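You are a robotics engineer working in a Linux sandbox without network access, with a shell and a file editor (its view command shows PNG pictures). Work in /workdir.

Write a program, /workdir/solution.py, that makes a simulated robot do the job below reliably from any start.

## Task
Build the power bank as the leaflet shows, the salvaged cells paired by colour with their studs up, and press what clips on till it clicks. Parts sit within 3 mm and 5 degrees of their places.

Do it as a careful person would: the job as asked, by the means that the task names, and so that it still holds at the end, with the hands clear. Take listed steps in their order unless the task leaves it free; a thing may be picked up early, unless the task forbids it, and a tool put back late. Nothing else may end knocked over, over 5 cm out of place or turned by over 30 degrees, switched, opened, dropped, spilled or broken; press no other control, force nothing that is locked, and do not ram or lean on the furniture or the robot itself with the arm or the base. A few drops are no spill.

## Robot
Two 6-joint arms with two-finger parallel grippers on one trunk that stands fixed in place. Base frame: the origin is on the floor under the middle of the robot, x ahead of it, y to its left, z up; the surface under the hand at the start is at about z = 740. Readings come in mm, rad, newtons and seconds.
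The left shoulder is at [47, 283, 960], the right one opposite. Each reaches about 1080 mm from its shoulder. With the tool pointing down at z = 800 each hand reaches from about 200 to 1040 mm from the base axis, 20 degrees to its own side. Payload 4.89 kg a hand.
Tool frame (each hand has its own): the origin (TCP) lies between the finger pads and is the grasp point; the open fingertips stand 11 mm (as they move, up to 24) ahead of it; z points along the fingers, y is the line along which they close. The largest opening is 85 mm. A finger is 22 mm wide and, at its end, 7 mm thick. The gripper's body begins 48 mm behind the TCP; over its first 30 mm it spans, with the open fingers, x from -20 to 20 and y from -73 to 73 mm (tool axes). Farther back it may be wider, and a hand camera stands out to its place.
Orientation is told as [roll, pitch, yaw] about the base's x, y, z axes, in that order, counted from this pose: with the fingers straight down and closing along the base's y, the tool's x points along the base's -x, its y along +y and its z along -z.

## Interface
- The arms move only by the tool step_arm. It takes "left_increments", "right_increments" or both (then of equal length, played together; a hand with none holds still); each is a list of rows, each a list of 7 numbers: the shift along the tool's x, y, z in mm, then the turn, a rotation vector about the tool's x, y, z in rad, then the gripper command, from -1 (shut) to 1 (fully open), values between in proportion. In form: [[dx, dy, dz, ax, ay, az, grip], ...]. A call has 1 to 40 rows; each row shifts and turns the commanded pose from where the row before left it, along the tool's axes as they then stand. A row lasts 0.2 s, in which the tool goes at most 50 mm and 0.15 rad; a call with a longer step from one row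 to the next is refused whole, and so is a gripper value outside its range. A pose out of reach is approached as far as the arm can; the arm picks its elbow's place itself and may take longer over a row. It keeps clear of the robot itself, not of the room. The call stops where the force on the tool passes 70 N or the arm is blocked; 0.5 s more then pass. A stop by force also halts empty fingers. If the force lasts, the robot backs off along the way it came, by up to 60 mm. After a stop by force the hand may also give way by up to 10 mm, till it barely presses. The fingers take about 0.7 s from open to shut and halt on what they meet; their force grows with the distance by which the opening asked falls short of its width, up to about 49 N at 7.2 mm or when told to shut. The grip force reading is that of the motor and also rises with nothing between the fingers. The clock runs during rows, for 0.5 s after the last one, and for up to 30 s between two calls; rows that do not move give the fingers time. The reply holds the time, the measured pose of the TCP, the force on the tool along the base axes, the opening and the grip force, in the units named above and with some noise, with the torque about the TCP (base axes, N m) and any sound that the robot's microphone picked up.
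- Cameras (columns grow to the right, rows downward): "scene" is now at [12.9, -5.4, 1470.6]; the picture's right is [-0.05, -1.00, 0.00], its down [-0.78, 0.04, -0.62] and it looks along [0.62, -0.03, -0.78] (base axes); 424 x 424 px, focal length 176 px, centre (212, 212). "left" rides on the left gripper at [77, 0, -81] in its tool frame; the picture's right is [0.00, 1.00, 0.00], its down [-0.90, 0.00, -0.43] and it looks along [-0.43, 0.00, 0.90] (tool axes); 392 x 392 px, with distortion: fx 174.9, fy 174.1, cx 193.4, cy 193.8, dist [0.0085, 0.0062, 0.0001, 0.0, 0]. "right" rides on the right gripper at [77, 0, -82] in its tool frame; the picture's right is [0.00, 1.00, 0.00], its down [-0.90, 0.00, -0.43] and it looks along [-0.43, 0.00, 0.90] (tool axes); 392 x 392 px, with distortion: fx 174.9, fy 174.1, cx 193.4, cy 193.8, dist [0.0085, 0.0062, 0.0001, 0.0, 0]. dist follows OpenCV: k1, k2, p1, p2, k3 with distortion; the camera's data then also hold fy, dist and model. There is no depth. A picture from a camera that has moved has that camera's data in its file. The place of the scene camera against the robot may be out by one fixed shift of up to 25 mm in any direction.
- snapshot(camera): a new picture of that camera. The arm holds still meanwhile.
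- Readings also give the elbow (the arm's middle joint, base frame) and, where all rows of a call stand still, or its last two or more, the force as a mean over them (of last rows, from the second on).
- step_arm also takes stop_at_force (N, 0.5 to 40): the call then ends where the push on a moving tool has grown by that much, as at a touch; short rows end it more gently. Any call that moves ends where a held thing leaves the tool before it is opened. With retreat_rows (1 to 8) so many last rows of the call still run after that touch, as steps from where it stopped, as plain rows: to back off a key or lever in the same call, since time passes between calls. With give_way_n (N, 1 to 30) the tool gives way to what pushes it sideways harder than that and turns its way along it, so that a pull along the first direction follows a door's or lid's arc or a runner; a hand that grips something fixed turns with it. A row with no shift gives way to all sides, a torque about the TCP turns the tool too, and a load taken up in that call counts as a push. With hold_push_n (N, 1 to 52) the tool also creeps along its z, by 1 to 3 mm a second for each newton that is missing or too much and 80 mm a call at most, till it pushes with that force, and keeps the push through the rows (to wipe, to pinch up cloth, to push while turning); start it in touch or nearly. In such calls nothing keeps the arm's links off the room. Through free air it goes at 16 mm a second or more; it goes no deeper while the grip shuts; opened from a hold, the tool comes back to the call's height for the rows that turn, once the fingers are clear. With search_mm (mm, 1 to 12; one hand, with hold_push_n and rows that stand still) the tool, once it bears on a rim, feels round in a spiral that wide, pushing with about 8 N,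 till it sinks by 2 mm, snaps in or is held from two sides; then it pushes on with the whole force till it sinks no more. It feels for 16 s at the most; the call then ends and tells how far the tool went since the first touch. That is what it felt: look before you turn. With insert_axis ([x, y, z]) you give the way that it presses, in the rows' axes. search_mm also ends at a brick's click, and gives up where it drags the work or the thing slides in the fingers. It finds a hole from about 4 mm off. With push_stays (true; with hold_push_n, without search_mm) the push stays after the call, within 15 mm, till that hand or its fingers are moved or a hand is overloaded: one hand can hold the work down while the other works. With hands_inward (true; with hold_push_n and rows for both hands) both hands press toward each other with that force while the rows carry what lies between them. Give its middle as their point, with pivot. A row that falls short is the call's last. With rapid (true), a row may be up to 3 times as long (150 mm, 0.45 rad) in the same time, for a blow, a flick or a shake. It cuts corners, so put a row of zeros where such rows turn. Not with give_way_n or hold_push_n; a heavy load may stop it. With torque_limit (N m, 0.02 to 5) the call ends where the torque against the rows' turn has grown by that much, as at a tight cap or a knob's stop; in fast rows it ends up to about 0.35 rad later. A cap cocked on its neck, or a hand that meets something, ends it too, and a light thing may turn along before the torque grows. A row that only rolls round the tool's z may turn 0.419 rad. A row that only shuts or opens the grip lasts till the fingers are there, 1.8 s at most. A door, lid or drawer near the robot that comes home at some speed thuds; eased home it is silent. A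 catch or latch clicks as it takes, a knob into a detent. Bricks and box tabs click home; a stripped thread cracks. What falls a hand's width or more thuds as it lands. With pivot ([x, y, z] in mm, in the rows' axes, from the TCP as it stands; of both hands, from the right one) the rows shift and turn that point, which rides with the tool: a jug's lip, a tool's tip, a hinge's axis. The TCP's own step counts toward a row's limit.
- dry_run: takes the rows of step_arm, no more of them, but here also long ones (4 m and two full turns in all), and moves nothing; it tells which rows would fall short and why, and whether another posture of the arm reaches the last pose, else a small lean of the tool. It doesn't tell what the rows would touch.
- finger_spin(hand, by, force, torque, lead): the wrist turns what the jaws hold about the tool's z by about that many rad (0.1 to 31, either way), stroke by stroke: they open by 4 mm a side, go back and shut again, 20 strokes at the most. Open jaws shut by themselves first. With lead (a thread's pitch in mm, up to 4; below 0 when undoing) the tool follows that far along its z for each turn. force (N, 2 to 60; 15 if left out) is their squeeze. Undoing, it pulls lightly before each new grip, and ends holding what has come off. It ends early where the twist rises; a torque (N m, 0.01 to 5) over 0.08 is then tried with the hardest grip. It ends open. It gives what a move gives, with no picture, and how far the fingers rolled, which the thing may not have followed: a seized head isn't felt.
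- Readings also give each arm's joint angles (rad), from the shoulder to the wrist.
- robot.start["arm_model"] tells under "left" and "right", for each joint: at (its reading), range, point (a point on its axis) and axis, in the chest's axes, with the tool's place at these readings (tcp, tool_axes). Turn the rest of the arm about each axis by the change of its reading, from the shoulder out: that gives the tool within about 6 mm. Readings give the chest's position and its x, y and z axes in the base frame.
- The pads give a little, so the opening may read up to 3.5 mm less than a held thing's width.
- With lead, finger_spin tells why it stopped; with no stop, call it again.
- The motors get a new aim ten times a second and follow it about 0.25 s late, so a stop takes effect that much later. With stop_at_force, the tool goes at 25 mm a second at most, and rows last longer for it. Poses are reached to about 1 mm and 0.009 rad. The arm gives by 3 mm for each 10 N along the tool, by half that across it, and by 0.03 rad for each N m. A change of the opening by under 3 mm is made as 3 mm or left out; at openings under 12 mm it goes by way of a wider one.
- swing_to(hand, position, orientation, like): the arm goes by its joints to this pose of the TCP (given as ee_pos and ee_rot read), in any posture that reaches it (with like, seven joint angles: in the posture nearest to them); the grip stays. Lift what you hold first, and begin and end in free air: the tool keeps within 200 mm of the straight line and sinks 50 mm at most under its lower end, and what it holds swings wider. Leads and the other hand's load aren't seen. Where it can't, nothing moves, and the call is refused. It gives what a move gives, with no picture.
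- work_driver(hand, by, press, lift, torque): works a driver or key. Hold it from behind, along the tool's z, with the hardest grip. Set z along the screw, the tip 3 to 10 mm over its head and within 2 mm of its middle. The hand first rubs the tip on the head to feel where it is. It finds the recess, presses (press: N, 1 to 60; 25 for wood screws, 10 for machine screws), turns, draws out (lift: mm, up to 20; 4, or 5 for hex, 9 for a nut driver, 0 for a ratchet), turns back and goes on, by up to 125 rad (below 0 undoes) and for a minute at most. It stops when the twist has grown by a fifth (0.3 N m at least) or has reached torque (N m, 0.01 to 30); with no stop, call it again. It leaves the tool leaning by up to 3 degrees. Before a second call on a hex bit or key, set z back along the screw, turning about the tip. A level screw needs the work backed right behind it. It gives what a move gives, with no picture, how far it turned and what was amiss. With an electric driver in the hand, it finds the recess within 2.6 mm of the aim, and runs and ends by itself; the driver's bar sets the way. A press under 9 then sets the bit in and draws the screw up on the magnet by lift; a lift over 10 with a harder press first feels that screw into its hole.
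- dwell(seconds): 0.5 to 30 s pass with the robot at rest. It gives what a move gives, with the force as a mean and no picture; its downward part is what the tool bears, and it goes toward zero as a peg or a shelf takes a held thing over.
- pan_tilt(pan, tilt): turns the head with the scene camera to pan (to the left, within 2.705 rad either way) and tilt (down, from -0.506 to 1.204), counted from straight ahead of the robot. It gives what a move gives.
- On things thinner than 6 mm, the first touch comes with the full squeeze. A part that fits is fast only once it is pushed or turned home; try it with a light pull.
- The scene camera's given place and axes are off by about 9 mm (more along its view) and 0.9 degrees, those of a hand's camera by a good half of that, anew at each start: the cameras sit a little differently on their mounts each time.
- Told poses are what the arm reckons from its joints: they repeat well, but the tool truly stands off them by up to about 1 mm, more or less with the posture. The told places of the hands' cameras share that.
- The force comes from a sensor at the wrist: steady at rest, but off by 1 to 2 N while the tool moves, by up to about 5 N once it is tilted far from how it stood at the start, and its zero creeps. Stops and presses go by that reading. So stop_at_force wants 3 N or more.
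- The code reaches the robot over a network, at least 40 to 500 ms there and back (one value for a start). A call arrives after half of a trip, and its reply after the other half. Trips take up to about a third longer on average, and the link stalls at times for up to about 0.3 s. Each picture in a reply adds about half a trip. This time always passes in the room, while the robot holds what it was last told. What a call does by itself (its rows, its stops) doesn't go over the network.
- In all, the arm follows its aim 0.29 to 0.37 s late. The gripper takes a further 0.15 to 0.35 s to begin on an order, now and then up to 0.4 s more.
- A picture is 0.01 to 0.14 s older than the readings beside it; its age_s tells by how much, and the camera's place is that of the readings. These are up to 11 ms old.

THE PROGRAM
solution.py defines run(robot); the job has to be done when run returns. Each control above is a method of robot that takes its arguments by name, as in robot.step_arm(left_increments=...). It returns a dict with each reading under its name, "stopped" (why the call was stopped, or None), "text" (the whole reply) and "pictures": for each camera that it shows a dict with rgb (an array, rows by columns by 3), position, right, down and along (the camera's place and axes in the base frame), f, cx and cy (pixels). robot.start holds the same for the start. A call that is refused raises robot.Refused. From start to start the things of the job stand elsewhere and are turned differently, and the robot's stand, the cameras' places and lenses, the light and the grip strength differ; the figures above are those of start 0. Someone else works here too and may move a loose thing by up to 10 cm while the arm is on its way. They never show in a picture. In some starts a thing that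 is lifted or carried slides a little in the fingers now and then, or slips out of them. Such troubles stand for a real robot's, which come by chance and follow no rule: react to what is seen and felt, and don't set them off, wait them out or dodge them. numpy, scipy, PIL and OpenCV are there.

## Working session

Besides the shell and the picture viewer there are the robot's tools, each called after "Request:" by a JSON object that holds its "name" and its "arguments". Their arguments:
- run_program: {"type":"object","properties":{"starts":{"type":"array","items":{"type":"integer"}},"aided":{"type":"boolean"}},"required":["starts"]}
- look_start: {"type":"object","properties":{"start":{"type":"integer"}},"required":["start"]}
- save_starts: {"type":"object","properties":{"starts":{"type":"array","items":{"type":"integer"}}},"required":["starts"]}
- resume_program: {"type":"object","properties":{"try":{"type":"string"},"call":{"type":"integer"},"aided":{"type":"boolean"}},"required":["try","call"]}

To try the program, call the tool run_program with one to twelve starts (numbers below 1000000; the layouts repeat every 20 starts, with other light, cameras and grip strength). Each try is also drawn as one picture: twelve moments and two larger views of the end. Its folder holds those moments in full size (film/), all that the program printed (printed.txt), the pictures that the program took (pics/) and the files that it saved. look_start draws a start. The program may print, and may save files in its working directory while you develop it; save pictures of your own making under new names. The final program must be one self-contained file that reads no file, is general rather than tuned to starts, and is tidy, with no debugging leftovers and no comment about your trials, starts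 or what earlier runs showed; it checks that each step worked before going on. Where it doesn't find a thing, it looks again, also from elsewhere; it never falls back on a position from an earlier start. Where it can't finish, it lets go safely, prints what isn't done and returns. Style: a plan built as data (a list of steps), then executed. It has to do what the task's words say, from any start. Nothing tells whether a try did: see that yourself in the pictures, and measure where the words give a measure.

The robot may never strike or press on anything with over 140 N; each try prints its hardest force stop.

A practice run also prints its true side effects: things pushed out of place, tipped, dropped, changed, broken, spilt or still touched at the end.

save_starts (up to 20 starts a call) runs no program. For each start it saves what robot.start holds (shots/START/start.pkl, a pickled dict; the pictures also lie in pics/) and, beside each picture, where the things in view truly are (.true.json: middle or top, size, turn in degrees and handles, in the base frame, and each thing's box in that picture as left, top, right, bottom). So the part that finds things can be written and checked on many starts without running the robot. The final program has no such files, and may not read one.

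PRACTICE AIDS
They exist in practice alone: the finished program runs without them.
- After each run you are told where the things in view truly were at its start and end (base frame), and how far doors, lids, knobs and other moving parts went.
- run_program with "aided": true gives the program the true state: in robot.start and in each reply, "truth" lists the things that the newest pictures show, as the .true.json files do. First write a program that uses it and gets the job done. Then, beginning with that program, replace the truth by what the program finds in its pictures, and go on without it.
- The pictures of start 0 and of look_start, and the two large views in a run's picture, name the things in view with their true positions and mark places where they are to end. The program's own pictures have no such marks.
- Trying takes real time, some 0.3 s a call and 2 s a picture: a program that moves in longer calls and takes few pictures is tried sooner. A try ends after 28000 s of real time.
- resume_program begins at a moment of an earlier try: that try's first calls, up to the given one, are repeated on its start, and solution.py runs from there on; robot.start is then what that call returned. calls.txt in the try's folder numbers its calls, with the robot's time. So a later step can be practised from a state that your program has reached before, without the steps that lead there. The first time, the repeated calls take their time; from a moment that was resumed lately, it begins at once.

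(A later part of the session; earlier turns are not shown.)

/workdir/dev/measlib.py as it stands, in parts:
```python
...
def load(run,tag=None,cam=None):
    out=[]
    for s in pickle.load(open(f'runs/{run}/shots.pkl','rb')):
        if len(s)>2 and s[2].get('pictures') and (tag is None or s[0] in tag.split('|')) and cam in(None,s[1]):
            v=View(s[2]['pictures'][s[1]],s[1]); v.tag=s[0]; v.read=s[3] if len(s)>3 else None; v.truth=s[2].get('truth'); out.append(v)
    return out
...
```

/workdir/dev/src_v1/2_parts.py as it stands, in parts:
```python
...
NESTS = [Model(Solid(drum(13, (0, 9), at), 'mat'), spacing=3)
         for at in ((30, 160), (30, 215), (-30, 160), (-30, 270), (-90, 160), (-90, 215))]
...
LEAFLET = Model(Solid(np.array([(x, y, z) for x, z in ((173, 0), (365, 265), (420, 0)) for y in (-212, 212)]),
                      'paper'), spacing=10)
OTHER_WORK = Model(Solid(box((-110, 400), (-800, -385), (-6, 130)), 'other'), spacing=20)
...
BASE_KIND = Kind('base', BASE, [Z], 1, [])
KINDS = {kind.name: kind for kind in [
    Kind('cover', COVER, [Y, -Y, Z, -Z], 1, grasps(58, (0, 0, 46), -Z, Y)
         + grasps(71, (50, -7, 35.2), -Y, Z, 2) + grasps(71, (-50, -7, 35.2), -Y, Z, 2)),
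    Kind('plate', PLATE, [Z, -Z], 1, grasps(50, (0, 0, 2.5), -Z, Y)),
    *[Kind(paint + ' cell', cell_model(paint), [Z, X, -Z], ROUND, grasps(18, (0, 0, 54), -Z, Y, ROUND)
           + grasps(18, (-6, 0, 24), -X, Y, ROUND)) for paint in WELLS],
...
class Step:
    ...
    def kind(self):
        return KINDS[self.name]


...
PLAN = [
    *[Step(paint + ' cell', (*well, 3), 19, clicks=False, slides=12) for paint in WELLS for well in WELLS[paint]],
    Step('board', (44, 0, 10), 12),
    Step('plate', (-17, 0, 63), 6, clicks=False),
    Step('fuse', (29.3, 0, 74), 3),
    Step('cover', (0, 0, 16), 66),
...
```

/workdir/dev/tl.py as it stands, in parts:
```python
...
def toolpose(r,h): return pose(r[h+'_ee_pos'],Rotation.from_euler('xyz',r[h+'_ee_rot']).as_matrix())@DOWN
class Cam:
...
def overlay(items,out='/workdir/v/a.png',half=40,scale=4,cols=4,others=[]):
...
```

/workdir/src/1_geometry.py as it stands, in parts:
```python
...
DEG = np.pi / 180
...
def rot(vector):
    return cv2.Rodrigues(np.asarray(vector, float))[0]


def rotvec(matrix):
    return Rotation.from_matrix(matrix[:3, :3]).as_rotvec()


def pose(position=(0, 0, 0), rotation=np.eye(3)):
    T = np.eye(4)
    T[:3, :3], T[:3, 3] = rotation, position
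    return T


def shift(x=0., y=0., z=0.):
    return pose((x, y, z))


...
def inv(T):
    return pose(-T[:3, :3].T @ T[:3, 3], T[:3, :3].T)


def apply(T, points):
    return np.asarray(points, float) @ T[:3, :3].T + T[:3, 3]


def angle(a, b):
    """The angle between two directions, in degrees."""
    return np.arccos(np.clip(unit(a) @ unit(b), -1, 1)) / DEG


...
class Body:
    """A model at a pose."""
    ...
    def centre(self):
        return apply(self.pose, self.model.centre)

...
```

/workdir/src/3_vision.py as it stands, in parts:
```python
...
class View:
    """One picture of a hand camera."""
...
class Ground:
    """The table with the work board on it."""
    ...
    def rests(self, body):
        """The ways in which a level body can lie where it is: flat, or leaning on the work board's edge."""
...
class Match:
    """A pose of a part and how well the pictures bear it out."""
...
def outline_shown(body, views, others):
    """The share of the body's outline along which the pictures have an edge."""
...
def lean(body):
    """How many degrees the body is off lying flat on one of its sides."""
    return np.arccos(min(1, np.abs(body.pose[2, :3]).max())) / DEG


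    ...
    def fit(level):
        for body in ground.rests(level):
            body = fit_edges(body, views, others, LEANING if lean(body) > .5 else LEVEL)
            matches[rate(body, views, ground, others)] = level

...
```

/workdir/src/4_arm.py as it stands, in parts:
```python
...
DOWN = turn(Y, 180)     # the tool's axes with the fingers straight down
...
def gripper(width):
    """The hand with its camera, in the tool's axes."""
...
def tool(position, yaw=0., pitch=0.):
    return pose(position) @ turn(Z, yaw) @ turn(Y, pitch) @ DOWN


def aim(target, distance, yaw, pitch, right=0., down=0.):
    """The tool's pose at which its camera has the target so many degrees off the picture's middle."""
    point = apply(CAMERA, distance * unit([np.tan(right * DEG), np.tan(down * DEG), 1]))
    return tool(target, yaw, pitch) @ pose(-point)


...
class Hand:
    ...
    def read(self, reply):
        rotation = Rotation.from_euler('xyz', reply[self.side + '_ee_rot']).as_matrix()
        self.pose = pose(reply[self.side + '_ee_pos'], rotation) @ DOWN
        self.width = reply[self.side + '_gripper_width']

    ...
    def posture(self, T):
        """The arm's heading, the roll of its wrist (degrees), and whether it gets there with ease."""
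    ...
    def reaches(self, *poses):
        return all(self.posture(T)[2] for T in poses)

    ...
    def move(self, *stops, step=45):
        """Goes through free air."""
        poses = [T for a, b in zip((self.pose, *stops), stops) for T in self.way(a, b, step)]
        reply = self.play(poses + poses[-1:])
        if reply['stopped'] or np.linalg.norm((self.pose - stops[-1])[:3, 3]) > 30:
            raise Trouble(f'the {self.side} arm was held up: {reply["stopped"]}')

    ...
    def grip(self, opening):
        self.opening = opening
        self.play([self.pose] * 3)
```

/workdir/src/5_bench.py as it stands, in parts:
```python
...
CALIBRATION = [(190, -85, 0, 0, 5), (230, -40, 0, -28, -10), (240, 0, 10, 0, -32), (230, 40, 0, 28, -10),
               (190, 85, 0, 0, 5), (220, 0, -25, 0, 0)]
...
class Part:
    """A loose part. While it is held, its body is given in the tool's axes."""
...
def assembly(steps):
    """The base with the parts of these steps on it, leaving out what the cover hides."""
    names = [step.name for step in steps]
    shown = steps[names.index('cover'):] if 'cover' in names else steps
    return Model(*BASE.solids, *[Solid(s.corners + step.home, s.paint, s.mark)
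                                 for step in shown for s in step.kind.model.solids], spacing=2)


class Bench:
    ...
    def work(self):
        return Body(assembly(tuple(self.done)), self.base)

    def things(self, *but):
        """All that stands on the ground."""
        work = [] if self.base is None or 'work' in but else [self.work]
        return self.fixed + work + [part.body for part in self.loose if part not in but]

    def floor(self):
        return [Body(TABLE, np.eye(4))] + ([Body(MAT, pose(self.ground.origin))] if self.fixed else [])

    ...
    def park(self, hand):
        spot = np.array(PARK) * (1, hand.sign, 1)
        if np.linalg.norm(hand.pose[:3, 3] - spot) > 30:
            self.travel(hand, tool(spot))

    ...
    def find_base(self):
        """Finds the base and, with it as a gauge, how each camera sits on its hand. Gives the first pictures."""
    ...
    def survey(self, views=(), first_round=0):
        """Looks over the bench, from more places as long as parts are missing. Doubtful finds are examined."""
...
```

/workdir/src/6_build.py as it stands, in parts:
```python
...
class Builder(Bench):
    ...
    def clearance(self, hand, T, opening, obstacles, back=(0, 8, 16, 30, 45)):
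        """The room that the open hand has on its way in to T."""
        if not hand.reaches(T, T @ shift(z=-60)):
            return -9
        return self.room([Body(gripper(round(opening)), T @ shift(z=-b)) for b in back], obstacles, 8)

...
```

View /workdir/runs/017_start1/film.png

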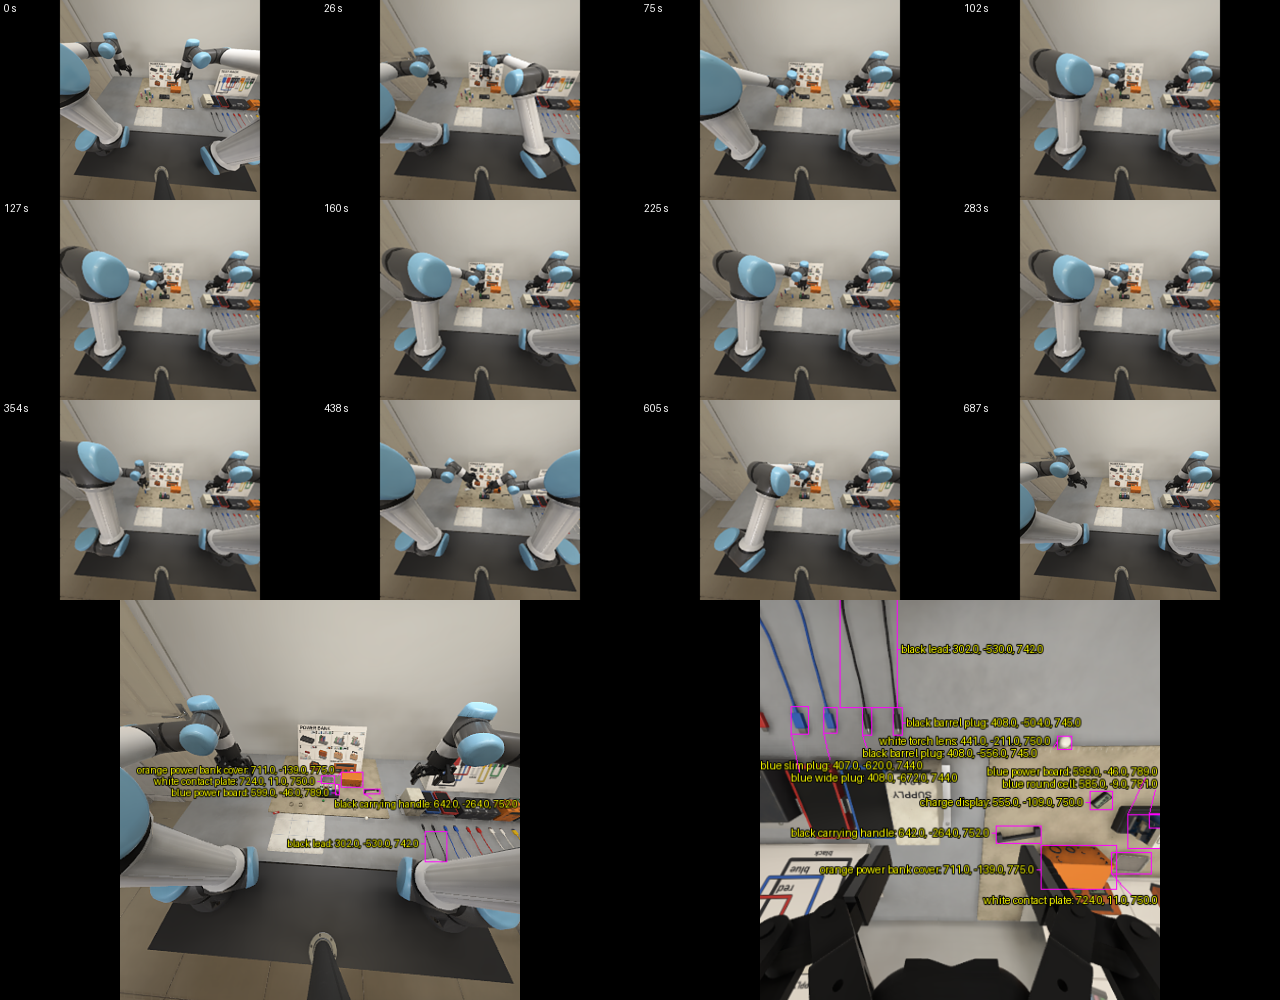

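```bash
cd /workdir
cat > dev/fake.py <<'EOF'
"""Kinematics-only run of the planner on the saved layouts."""
exec(open('/workdir/dev/tl.py').read())
import json, traceback
def layout(n):
    T={}
    for f in glob.glob('/workdir/shots/%d/pics/*.true.json'%n):
        for t in json.load(open(f))['things']: T[t['name'],tuple(t['centre'])]=t
    return [b for b in map(true_body,T.values()) if b]
class Fake:
    class Refused(Exception): pass
    def __init__(s,n):
        s.start=pickle.load(open('/workdir/shots/%d/start.pkl'%n,'rb')); s.T={h:toolpose(s.start,h) for h in('left','right')}; s.w=dict(left=85.,right=85.); s.calls=s.rows=s.pics=0; s.grip={}
    def step_arm(s,**k):
        side='left' if 'left_increments' in k else 'right'; s.calls+=1
        for r in k[side+'_increments']:
            assert np.linalg.norm(r[:3])<=50 and np.linalg.norm(r[3:6])<=.15, r
            s.T[side]=s.T[side]@pose(r[:3],rot(r[3:6])); s.rows+=1; s.w[side]=max(42.5*(r[6]+1),s.grip.get(side,0))
        return {side+'_ee_pos':s.T[side][:3,3],side+'_ee_rot':Rotation.from_matrix((s.T[side]@DOWN)[:3,:3]).as_euler('xyz'),side+'_gripper_width':s.w[side],'stopped':None,'text':'snap',side+'_force':np.zeros(3)}
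def fit_edges(body,*a,**k): return body
def rate(body,*a,**k): return Match(body,100,.9,.9)
def recognise(kind,views,spot,*a,**k):
    p=min((p for p in B.loose if p.kind is kind),key=lambda p:np.linalg.norm(p.body.centre-spot)); return [Match(p.body,100,.9,.9)]
EV=[]
class V:
    def colours(s,*a): return np.ones((3,3))
class FB(Builder):
    def snapshot(s,hand,*a,**k): s.robot.pics+=1; return V()
    def balance(s,v): pass
    def candidates(s,kind,views,area):
        if kind is BASE_KIND: return [Match(b,1,.9,.9) for b in s.truth if b.kind is kind]
        return [Match(b,1,.9,.9) for b in s.truth if b.kind is kind]
    def take_stock(s,views,r):
        if not hasattr(s,'stocked'):
            s.stocked=1
            for b in s.truth:
                if b.kind is BASE_KIND: continue
                k=b.kind
                if not b.flat or b.t['tilt'] not in (0,89,90):
                    b=min(s.ground.rests(b),key=lambda w:abs(w.centre[2]-b.centre[2])+abs(lean(w)-min(b.t['tilt'],abs(90-b.t['tilt'])))/3)
                s.loose.append(Part(k,b))
    def close_on(s,hand,part,grasp,*a):
        s.robot.grip[hand.side]=grasp.width; super().close_on(hand,part,grasp,*a)
    def let_go(s,hand,*a):
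        s.robot.grip[hand.side]=0; super().let_go(hand,*a)
    def push_home(s,step,hand,*a): super().push_home(step,hand,*a); return True,True
    def views_of(s,*a,**k):
        v=super().views_of(*a,**k)
        if len(v)<2: EV.append('%dview@%d'%(len(v),len(s.done)))
        return v
for _n in('shift_aside','roll','turn_over'):
    if hasattr(Builder,_n):
        def _f(s,part,*a,_n=_n,**k): EV.append(_n+':'+part.kind.name); return getattr(Builder,_n)(s,part,*a,**k)
        setattr(FB,_n,_f)
def play(n,prep=None):
    global B
    B=FB(Fake(n)); B.truth=layout(n); EV.clear(); t0=time.time()
    try:
        B.survey(B.find_base())
        if prep: prep(B)
        for step in PLAN[len(B.done):]:
            try: B.fit(step)
            except Trouble as t:
                EV.append('FAIL %s: %s'%(step.name,t))
                if os.environ.get('TB'): traceback.print_exc()
                for h in B.hands:
                    if h.held: h.held=None; B.robot.grip={}; h.move(shift(z=100)@h.pose)
                B.loose=[p for p in B.loose if p.kind is not step.kind]; B.done.append(step)
        for h in B.hands: B.park(h)
    except Trouble as t:
        EV.append('FATAL %s'%t)
        if os.environ.get('TB'): traceback.print_exc()
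    print(n,len(B.truth),'calls',B.robot.calls,'rows',B.robot.rows,'pics',B.robot.pics,'%.0fs'%(time.time()-t0),' | '.join(EV),flush=True)
if __name__=='__main__' and sys.argv[0].endswith('fake.py'):
    for n in sys.argv[1:]: play(int(n))
EOF
(python3 dev/fake.py 0 2 4 6 8 10 12 14 16 18 > v/f0.txt 2>&1 & python3 dev/fake.py 1 3 5 7 9 11 13 15 17 19 > v/f1.txt 2>&1; wait); sort -n v/f0.txt v/f1.txt | cut -c1-300
```

```text
0 15 calls 306 rows 2544 pics 142 4s 0view@7 | 0view@7 | 0view@7 | FAIL plate: the base is not to be found | 0view@9 | 0view@9 | 0view@9 | FAIL cover: the base is not to be found
1 15 calls 336 rows 2735 pics 151 6s 0view@7 | 0view@7 | 0view@7 | FAIL plate: the base is not to be found | shift_aside:fuse | 0view@9 | 0view@9 | 0view@9 | FAIL cover: the base is not to be found | shift_aside:display | shift_aside:lens
2 15 calls 305 rows 2445 pics 142 4s shift_aside:board | FAIL board: the fingers cannot get at the board | 0view@7 | 0view@7 | 0view@7 | FAIL plate: the base is not to be found | shift_aside:fuse | 0view@9 | 0view@9 | 0view@9 | FAIL cover: the base is not to be found | shift_aside:button
3 15 calls 16 rows 131 pics 13 0s FATAL the left hand finds no clear way
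4 15 calls 8 rows 62 pics 6 0s FATAL the right hand finds no clear way
5 15 calls 16 rows 130 pics 13 0s FATAL the left hand finds no clear way
6 14 calls 16 rows 112 pics 12 0s FATAL the base is not to be found
7 15 calls 8 rows 64 pics 6 0s FATAL the right hand finds no clear way
8 15 calls 265 rows 2082 pics 117 3s 0view@7 | 0view@7 | 0view@7 | FAIL plate: the base is not to be found | FAIL cover: the left hand finds no clear way
9 15 calls 313 rows 2550 pics 143 4s 0view@7 | 0view@7 | 0view@7 | FAIL plate: the base is not to be found | shift_aside:fuse | 0view@9 | 0view@9 | 0view@9 | FAIL cover: the base is not to be found
10 15 calls 7 rows 58 pics 5 0s FATAL the right hand finds no clear way
11 15 calls 291 rows 2363 pics 140 3s shift_aside:board | FAIL board: the fingers cannot get at the board | 0view@7 | 0view@7 | 0view@7 | FAIL plate: the base is not to be found | 0view@9 | 0view@9 | 0view@9 | FAIL cover: the base is not to be found
12 14 calls 16 rows 113 pics 12 0s FATAL the base is not to be found
13 15 calls 322 rows 2637 pics 149 3s shift_aside:board | 0view@7 | 0view@7 | 0view@7 | FAIL plate: the base is not to be found | 0view@9 | 0view@9 | 0view@9 | FAIL cover: the base is not to be found
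14 15 calls 318 rows 2639 pics 145 3s shift_aside:board | 0view@7 | 0view@7 | 0view@7 | FAIL plate: the base is not to be found | 0view@9 | 0view@9 | 0view@9 | FAIL cover: the base is not to be found
15 14 calls 571 rows 4223 pics 376 3s 0view@7 | 0view@7 | 0view@7 | FAIL plate: the base is not to be found | FAIL fuse: the fuse is not to be found | FAIL cover: the cover is not to be found | FAIL display: the display is not to be found | FAIL button: the button is not to be found | FAIL lens: the
16 15 calls 310 rows 2487 pics 141 3s 0view@7 | 0view@7 | 0view@7 | FAIL plate: the base is not to be found | 0view@9 | 0view@9 | 0view@9 | FAIL cover: the base is not to be found | shift_aside:lens
17 15 calls 8 rows 61 pics 6 0s FATAL the right hand finds no clear way
18 15 calls 300 rows 2447 pics 138 4s 0view@7 | 0view@7 | 0view@7 | FAIL plate: the base is not to be found | 0view@9 | 0view@9 | 0view@9 | FAIL cover: the base is not to be found
19 15 calls 278 rows 2258 pics 132 3s shift_aside:board | FAIL board: the fingers cannot get at the board | 0view@7 | 0view@7 | 0view@7 | FAIL plate: the base is not to be found | 0view@9 | 0view@9 | 0view@9 | FAIL cover: the base is not to be found | shift_aside:display | FAIL display: the fingers 
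```

```bash
cd /workdir; cat > dev/f1.py <<'EOF'
exec(open('/workdir/dev/fake.py').read())
for n in (3,4,7,10):
    B=FB(Fake(n)); B.truth=layout(n); base=[b for b in B.truth if b.kind is BASE_KIND][0]
    for h in B.hands:
        print(n,base.centre[:2],h.side,[(round(h.posture(aim(base.centre,*s))[1]),int(h.reaches(aim(base.centre,*s)))) for s in CALIBRATION])
for n in (2,11,19,13):
    B=FB(Fake(n)); B.truth=layout(n)
    base=[b for b in B.truth if b.kind is BASE_KIND][0]; B.base=base.pose; B.ground=Ground(base.pose[:3,3]); B.fixed=[Body(m,pose(B.ground.origin)) for m in (*NESTS,LEAFLET,OTHER_WORK)]; B.take_stock([],0)
    p=[p for p in B.loose if p.kind.name=='board'][0]; print(n,p.body.centre-B.ground.origin,lean(p.body),[b.t for b in B.truth if b.kind is p.kind])
    for g in p.kind.grasps:
        T=p.body.pose@g.pose
        if angle(T[:3,2],-Z)<40:
            for h in B.hands:
                print('   ',h.side,T[:3,3],h.posture(T),'floor',B.clearance(h,T,g.width,B.floor(),[0]),[(k,round(B.clearance(h,T,g.width+8,[o]),1)) for k,o in enumerate(B.things(p)) if B.clearance(h,T,g.width+8,[o])<5 and h.reaches(T)])
EOF
python3 dev/f1.py
```

```text
3 [649. -50.] left [(-58, 1), (-19, 1), (23, 0), (70, 1), (115, 1), (33, 1)]
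3 [649. -50.] right [(-108, 1), (-63, 1), (-17, 1), (26, 1), (65, 1), (-25, 1)]
4 [649.  50.] left [(-65, 1), (-26, 1), (17, 1), (63, 1), (108, 1), (25, 1)]
4 [649.  50.] right [(-115, 1), (-70, 1), (-23, 0), (19, 1), (58, 1), (-33, 1)]
7 [649. 100.] left [(-70, 1), (-30, 1), (13, 1), (60, 1), (104, 1), (21, 1)]
7 [649. 100.] right [(-118, 1), (-72, 0), (-26, 0), (16, 1), (55, 1), (-37, 1)]
10 [699. 100.] left [(-71, 1), (-31, 1), (13, 1), (59, 1), (102, 1), (19, 1)]
10 [699. 100.] right [(-116, 1), (-71, 0), (-24, 0), (17, 1), (56, 1), (-34, 1)]
2 [ -56.  -123.     9.5] 0.0 [{'name': 'blue power board', 'centre': [543.0, -223.0, 755.0], 'size': [18.0, 44.0, 66.0], 'yaw': -48.0, 'tilt': 89, 'foot_top_z': [745.0, 764.0], 'box': [-7, 141, 22, 174]}]
    left [ 547.01 -227.46  770.81] (np.float64(-43.52156107656959), np.float64(-4.478438923430406), np.True_) floor 3.0000000000000426 [(7, np.float64(-2.7))]
    right [ 547.01 -227.46  770.81] (np.float64(6.76859193071238), np.float64(-54.76859193071238), np.True_) floor 3.0000000000000426 [(7, np.float64(-2.7))]
    left [ 547.01 -227.46  770.81] (np.float64(-43.52156107656959), np.float64(175.5215610765696), np.False_) floor -9 []
    right [ 547.01 -227.46  770.81] (np.float64(6.76859193071238), np.float64(125.23140806928764), np.True_) floor 3.0000000000000426 [(7, np.float64(-2.7))]
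11 [-140.  -128.     7.3] 7.999999999999981 [{'name': 'blue power board', 'centre': [459.0, -128.0, 752.0], 'size': [18.0, 44.0, 66.0], 'yaw': 162.0, 'tilt': 95, 'foot_top_z': [740.0, 764.0], 'box': [-3, 98, 29, 140]}]
    left [ 451.22 -126.15  767.66] (np.float64(-44.94256975217854), np.float64(-153.33758726102604), np.True_) floor -0.6648077895663249 []
    right [ 451.22 -126.15  767.66] (np.float64(22.592281305682494), np.float64(139.60577726248883), np.True_) floor -0.6648077895663249 []
    left [ 451.22 -126.15  767.66] (np.float64(-44.94256975217854), np.float64(26.662412738973966), np.True_) floor -0.6648077895663249 []
    right [ 451.22 -126.15  767.66] (np.float64(22.592281305682494), np.float64(-40.39422273751118), np.True_) floor -0.6648077895663249 []
19 [-145.   -184.      7.32] 8.00000000000021 [{'name': 'blue power board', 'centre': [454.0, -184.0, 752.0], 'size': [18.0, 44.0, 66.0], 'yaw': -159.0, 'tilt': 95, 'foot_top_z': [740.0, 764.0]}]
    left [ 446.32 -186.15  767.7 ] (np.float64(-48.775082176618916), np.float64(-110.50282780079873), np.True_) floor 0.0560069552495861 []
    right [ 446.32 -186.15  767.7 ] (np.float64(15.042672199809136), np.float64(-173.90282166143012), np.False_) floor -9 []
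    left [ 446.32 -186.15  767.7 ] (np.float64(-48.775082176618916), np.float64(69.49717219920129), np.True_) floor 0.0560069552495861 []
    right [ 446.32 -186.15  767.7 ] (np.float64(15.042672199809136), np.float64(6.097178338569889), np.True_) floor 0.0560069552495861 []
13 [-164.    -89.      6.34] 7.000000000000024 [{'name': 'blue power board', 'centre': [435.0, -89.0, 752.0], 'size': [18.0, 44.0, 66.0], 'yaw': -180.0, 'tilt': 88, 'foot_top_z': [737.0, 767.0]}]
    left [427.18 -89.   766.8 ] (np.float64(-43.7696492763183), np.float64(-136.4444535411044), np.True_) floor 3.813132454359902 []
    right [427.18 -89.   766.8 ] (np.float64(27.948654094200844), np.float64(152.2284512374008), np.True_) floor 3.813132454359902 []
    left [427.18 -89.   766.8 ] (np.float64(-43.7696492763183), np.float64(43.555546458895634), np.True_) floor 3.813132454359902 []
    right [427.18 -89.   766.8 ] (np.float64(27.948654094200844), np.float64(-27.771548762599185), np.True_) floor 3.813132454359902 []
```

```bash
cd /workdir; for s in 0 1 2; do echo "-- $s"; grep -E "arm [lr] \[(5|8|12|24|34|40)\]|grip" runs/017_start$s/log.txt | awk '{$1="";$2="";print}' | sed -E 's/stopped in row/r/; s/\((left|right) hand\)//; s/F \[[^]]*\]//' | cut -c1-70 | paste - - - | head -9; done
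```

```text
-- 0
  grip l 18.4 off [-0. 0. 0.5][0. 0.1 0. ]	  arm l [5] [661.9, 43.4, 839.4]  w 18.4	  arm l [8] [661.8, 43.4, 837.9]  w 0.0 r 8 : force
  grip l 18.4 off [0.2 0. 1. ][0. 0. 0.]	  arm l [5] [634.6, 43.2, 839.8]  w 18.4	  arm l [8] [635.9, 42.9, 838.0]  w 0.0 r 8 : force
  grip l 18.4 off [-0.6 0. 0.4][0. 0.1 0. ]	  arm l [5] [660.5, 16.9, 839.2]  w 18.4	  arm l [8] [662.1, 16.3, 838.0]  w 0.0 r 8 : force
  grip l 18.4 off [0.2 0. 0.2][ 0. -0. 0.]	  arm l [5] [635.0, 16.8, 839.7]  w 18.4	  arm l [8] [635.9, 16.6, 837.9]  w 0.0 r 8 : force
  grip l 18.0 off [-0.3 0. 0.7][0. 0. 0.]	  arm l [5] [661.4, -10.1, 839.6]  w 18.0	  arm l [8] [662.2, -10.6, 837.9]  w 0.0 r 8 : force
  grip l 18.4 off [-0.1 0. 0.4][0. 0.1 0. ]	  arm l [5] [634.7, -10.4, 839.0]  w 18.4	  arm l [8] [635.0, -10.4, 837.8]  w 0.0 r 8 : force
  grip r 44.0 off [-0.3 0. -0.8][-0. -0. -0.]	  grip l 12.0 off [-0.1 0. 0.7][ 0. -0. -0.]	  arm l [5] [648.8, -44.4, 833.2]  w 12.0 r 11 : force
  arm l [12] [648.9, -44.9, 833.2]  w 12.0 r 6 : force	  arm l [24] [648.9, -44.5, 831.8]  w 12.0 heard: snap | r 11 : force	
-- 1
  grip l 18.5 off [-0.4 0. 0.2][0. 0.1 0. ]	  arm l [5] [611.3, 44.7, 838.5]  w 18.5	  arm l [8] [612.6, 45.0, 837.8]  w 0.0 r 8 : force
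  grip l 18.5 off [0.3 0. 0.7][-0. -0.1 -0. ]	  arm l [5] [585.0, 44.9, 839.2]  w 18.5	  arm l [8] [584.4, 44.6, 837.7]  w 0.0 r 8 : force
  grip l 18.0 off [-0. 0. 0.4][ 0. -0.3 0. ]	  arm l [5] [611.0, 19.4, 839.5]  w 18.0	  arm l [8] [611.5, 19.1, 837.6]  w 0.0 r 8 : force
  grip l 18.5 off [ 0.2 0. -0.7][ 0. -0.1 0. ]	  arm l [5] [584.8, 19.0, 838.7]  w 18.5	  arm l [8] [584.7, 19.2, 837.6]  w 0.0 r 8 : force
  grip l 18.5 off [ 0.4 0. -0.2][ 0. 0. -0.]	  arm l [5] [612.0, -8.0, 839.4]  w 18.5	  arm l [8] [612.2, -8.3, 837.7]  w 0.0 r 8 : force
  grip l 18.5 off [-0.8 0. -0.1][ 0. -0.2 0. ]	  arm l [5] [584.7, -7.0, 839.1]  w 18.5	  arm l [8] [585.1, -8.1, 837.8]  w 0.0 r 8 : force
  grip r 44.0 off [-0.3 0. 0.1][-0. 0.1 -0. ]	  grip l 12.0 off [0.6 0. 1. ][0. 0.2 0. ]	  arm l [5] [598.9, -41.4, 844.2]  w 12.0 r 6 : force
  arm l [5] [597.8, -41.8, 840.7]  w 12.0 r 7 : force	  arm l [5] [599.2, -42.0, 841.1]  w 12.0 r 7 : force	  arm l [5] [598.9, -39.9, 844.1]  w 12.0 r 5 : force
  arm l [5] [598.0, -42.8, 833.5]  w 12.0 r 11 : force	  arm l [12] [598.7, -42.9, 833.7]  w 12.0 r 6 : force	  arm l [24] [598.7, -42.9, 832.4]  w 12.0 heard: snap | r 10 : force
-- 2
  grip l 18.4 off [-0.1 0. 0.7][ 0. -0.1 0. ]	  arm l [5] [611.4, -56.9, 839.1]  w 18.4	  arm l [8] [612.1, -57.4, 837.3]  w 0.0 r 8 : force
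  grip l 18.4 off [-0. 0. -0.1][0. 0.1 0. ]	  arm l [5] [583.7, -57.8, 838.9]  w 18.4	  arm l [8] [585.4, -58.6, 837.3]  w 0.0 r 8 : force
  grip l 18.4 off [-0. 0. -0.2][-0. -0.1 0. ]	  arm l [5] [610.9, -84.5, 839.0]  w 18.4	  arm l [8] [611.5, -84.8, 837.1]  w 0.0 r 8 : force
  grip l 18.4 off [-0.5 0. -0.1][ 0. -0.1 0. ]	  arm l [5] [583.7, -84.1, 838.9]  w 18.4	  arm l [8] [584.3, -84.7, 837.2]  w 0.0 r 8 : force
  grip l 18.4 off [0.6 0. 0.3][-0. -0.1 0. ]	  arm l [5] [611.7, -111.6, 840.0]  w 18.4	  arm l [8] [611.5, -111.5, 837.4]  w 0.0 r 8 : force
  grip l 18.4 off [ 0.2 0. -0.4][ 0. -0.2 0. ]	  arm l [5] [584.2, -112.0, 838.2]  w 18.4	  arm l [8] [585.3, -112.3, 837.2]  w 0.0 r 8 : force
```

```bash
cd /workdir; cat >> dev/tl.py <<'EOF'
def shots(run):
    out=[]
    for d in pickle.load(open(run+'/shots.pkl','rb')):
        c=Cam(); c.mount,c.white=d['mount'],d['white']; v=View(d['pic'],c); v.rgb=d['pic']['rgb']; v.d=d; v.side=d['side']; v.n=d['n']
        v.hands=[Body(gripper(round(w)),T) for T,w in d['hands']]; v.tool=d['hands'][d['side']=='right'][0]
        v.held=d['held'] and Body(KINDS[d['held'][0]].model,v.tool@d['held'][1]); v.name=d['held'] and d['held'][0]
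        v.work=d['base'] is not None and Body(assembly(tuple(PLAN[:d['done']])),d['base']); v.ground=Ground(d['origin'])
        v.loose=[Body(KINDS[n].model,T) for n,T in d['loose']]; out.append(v)
    return out
EOF
cat > dev/h1.py <<'EOF'
exec(open('/workdir/dev/tl.py').read())
items=[]
for run in sorted(glob.glob('runs/017_start[012]')):
    for v in shots(run):
        if v.held and v.tool[2,2]<-.99 and np.linalg.norm((v.held.centre-v.work.centre)[:2])<60:
            b=fit_edges(v.held,[v],[],(1,.7,.7,1,1.5,.5),v.tool[:3,:3]); w=fit_edges(v.work,[v],[b],(.7,.7,.1,.02,.02,.4))
            step=PLAN[v.d['done']]; R=v.tool[:3,:3]
            print(run[-1],v.name,'bottom moved',(b.pose[:3,3]-v.held.pose[:3,3])@R,'rot',rotvec(b.pose@inv(v.held.pose))/DEG@R,'work',(w.pose-v.work.pose)[:3,3]@R,'off',((b.pose[:3,3]-apply(w.pose,step.home))*(1,1,0))@R, 'outl %.2f'%outline_shown(b,[v],[]))
            if v.name=='board' or len(items)<1: items+=[(v,b,run[-1]),(v,w)]
overlay(items,half=70,scale=3,cols=3)
EOF
python3 dev/h1.py
```

```text
0 green cell bottom moved [-0.91 -0.55 -0.38] rot [ 0.16 -0.39 -0.01] work [0.05 0.11 0.04] off [-0.41 -0.67 -0.  ] outl 0.92
0 green cell bottom moved [ 0.96 -0.3  -0.25] rot [ 0.45  0.55 -0.02] work [-0.08 -0.02  0.05] off [0.67 0.5  0.  ] outl 0.90
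0 pink cell bottom moved [-0.3  -0.23 -0.09] rot [0.02 0.03 0.01] work [ 0.45 -0.25  0.05] off [-0.88  0.44  0.  ] outl 0.93
0 pink cell bottom moved [ 0.25 -1.59 -0.23] rot [ 1.44  0.13 -0.04] work [ 0.2  -0.12  0.06] off [ 0.21 -1.05 -0.  ] outl 0.97
0 blue cell bottom moved [ 0.01 -0.57  0.01] rot [0.22 0.44 0.01] work [ 0.22 -0.05 -0.02] off [-0.72 -0.7   0.  ] outl 0.92
0 blue cell bottom moved [ 0.27 -0.21 -0.15] rot [ 0.3   0.52 -0.02] work [0.03 0.18 0.01] off [ 0.63 -0.29  0.  ] outl 0.95
0 board bottom moved [-0.69  0.41  0.02] rot [-0.13 -0.42 -0.15] work [-0.13  0.09 -0.09] off [-0.32 -0.37 -0.  ] outl 0.92
1 green cell bottom moved [ 1.03 -0.19 -0.15] rot [0.8  0.31 0.02] work [ 0.01 -0.09  0.05] off [ 1.39 -0.5  -0.  ] outl 0.71
1 green cell bottom moved [ 0.79  1.39 -0.22] rot [-0.53  0.61  0.06] work [-0.03 -0.31  0.04] off [0.59 2.13 0.  ] outl 0.73
1 pink cell bottom moved [ 0.24  0.41 -0.57] rot [ 0.13 -0.19 -0.06] work [0.26 0.05 0.05] off [-0.23  0.51 -0.  ] outl 0.85
1 pink cell bottom moved [ 0.6  -0.69 -0.49] rot [0.89 0.17 0.03] work [-0.13  0.05  0.03] off [ 0.89 -1.17  0.01] outl 0.81
1 blue cell bottom moved [-0.55 -0.84  0.01] rot [ 1.18 -0.21  0.01] work [0.17 0.04 0.01] off [-0.29 -0.84  0.  ] outl 0.79
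1 blue cell bottom moved [ 0.72 -0.33 -0.29] rot [ 1.    0.5  -0.02] work [-0.08  0.45 -0.02] off [ 0.68 -1.02  0.  ] outl 0.81
1 board bottom moved [-0.24  1.51  0.38] rot [-0.3  -0.33  0.1 ] work [-0.28  0.36  0.02] off [ 0.49  0.53 -0.  ] outl 0.81
2 green cell bottom moved [ 0.1  -0.79 -0.18] rot [-0.48  0.49  0.  ] work [-0.21  0.    0.05] off [ 0.45 -0.91  0.  ] outl 0.84
2 green cell bottom moved [-0.43  0.05 -0.57] rot [-0.71  0.24  0.03] work [-0.44 -0.16  0.04] off [ 0.48 -0.32  0.  ] outl 0.95
2 pink cell bottom moved [-0.44 -1.05 -0.27] rot [-0.01 -0.4   0.  ] work [0.29 0.01 0.04] off [-1.04 -1.45  0.  ] outl 0.84
2 pink cell bottom moved [-0.43 -0.23 -0.56] rot [-0.25 -0.47 -0.02] work [-0.09  0.53  0.01] off [-0.2  -0.63 -0.  ] outl 0.93
2 blue cell bottom moved [-1.51 -0.72 -0.48] rot [-0.2  -0.73 -0.01] work [0.18 0.12 0.  ] off [-1.31 -0.94 -0.01] outl 0.88
2 blue cell bottom moved [ 0.2   0.18 -0.44] rot [-0.91  0.11 -0.01] work [ 0.07  0.26 -0.05] off [ 0.78 -0.27  0.01] outl 0.93
```

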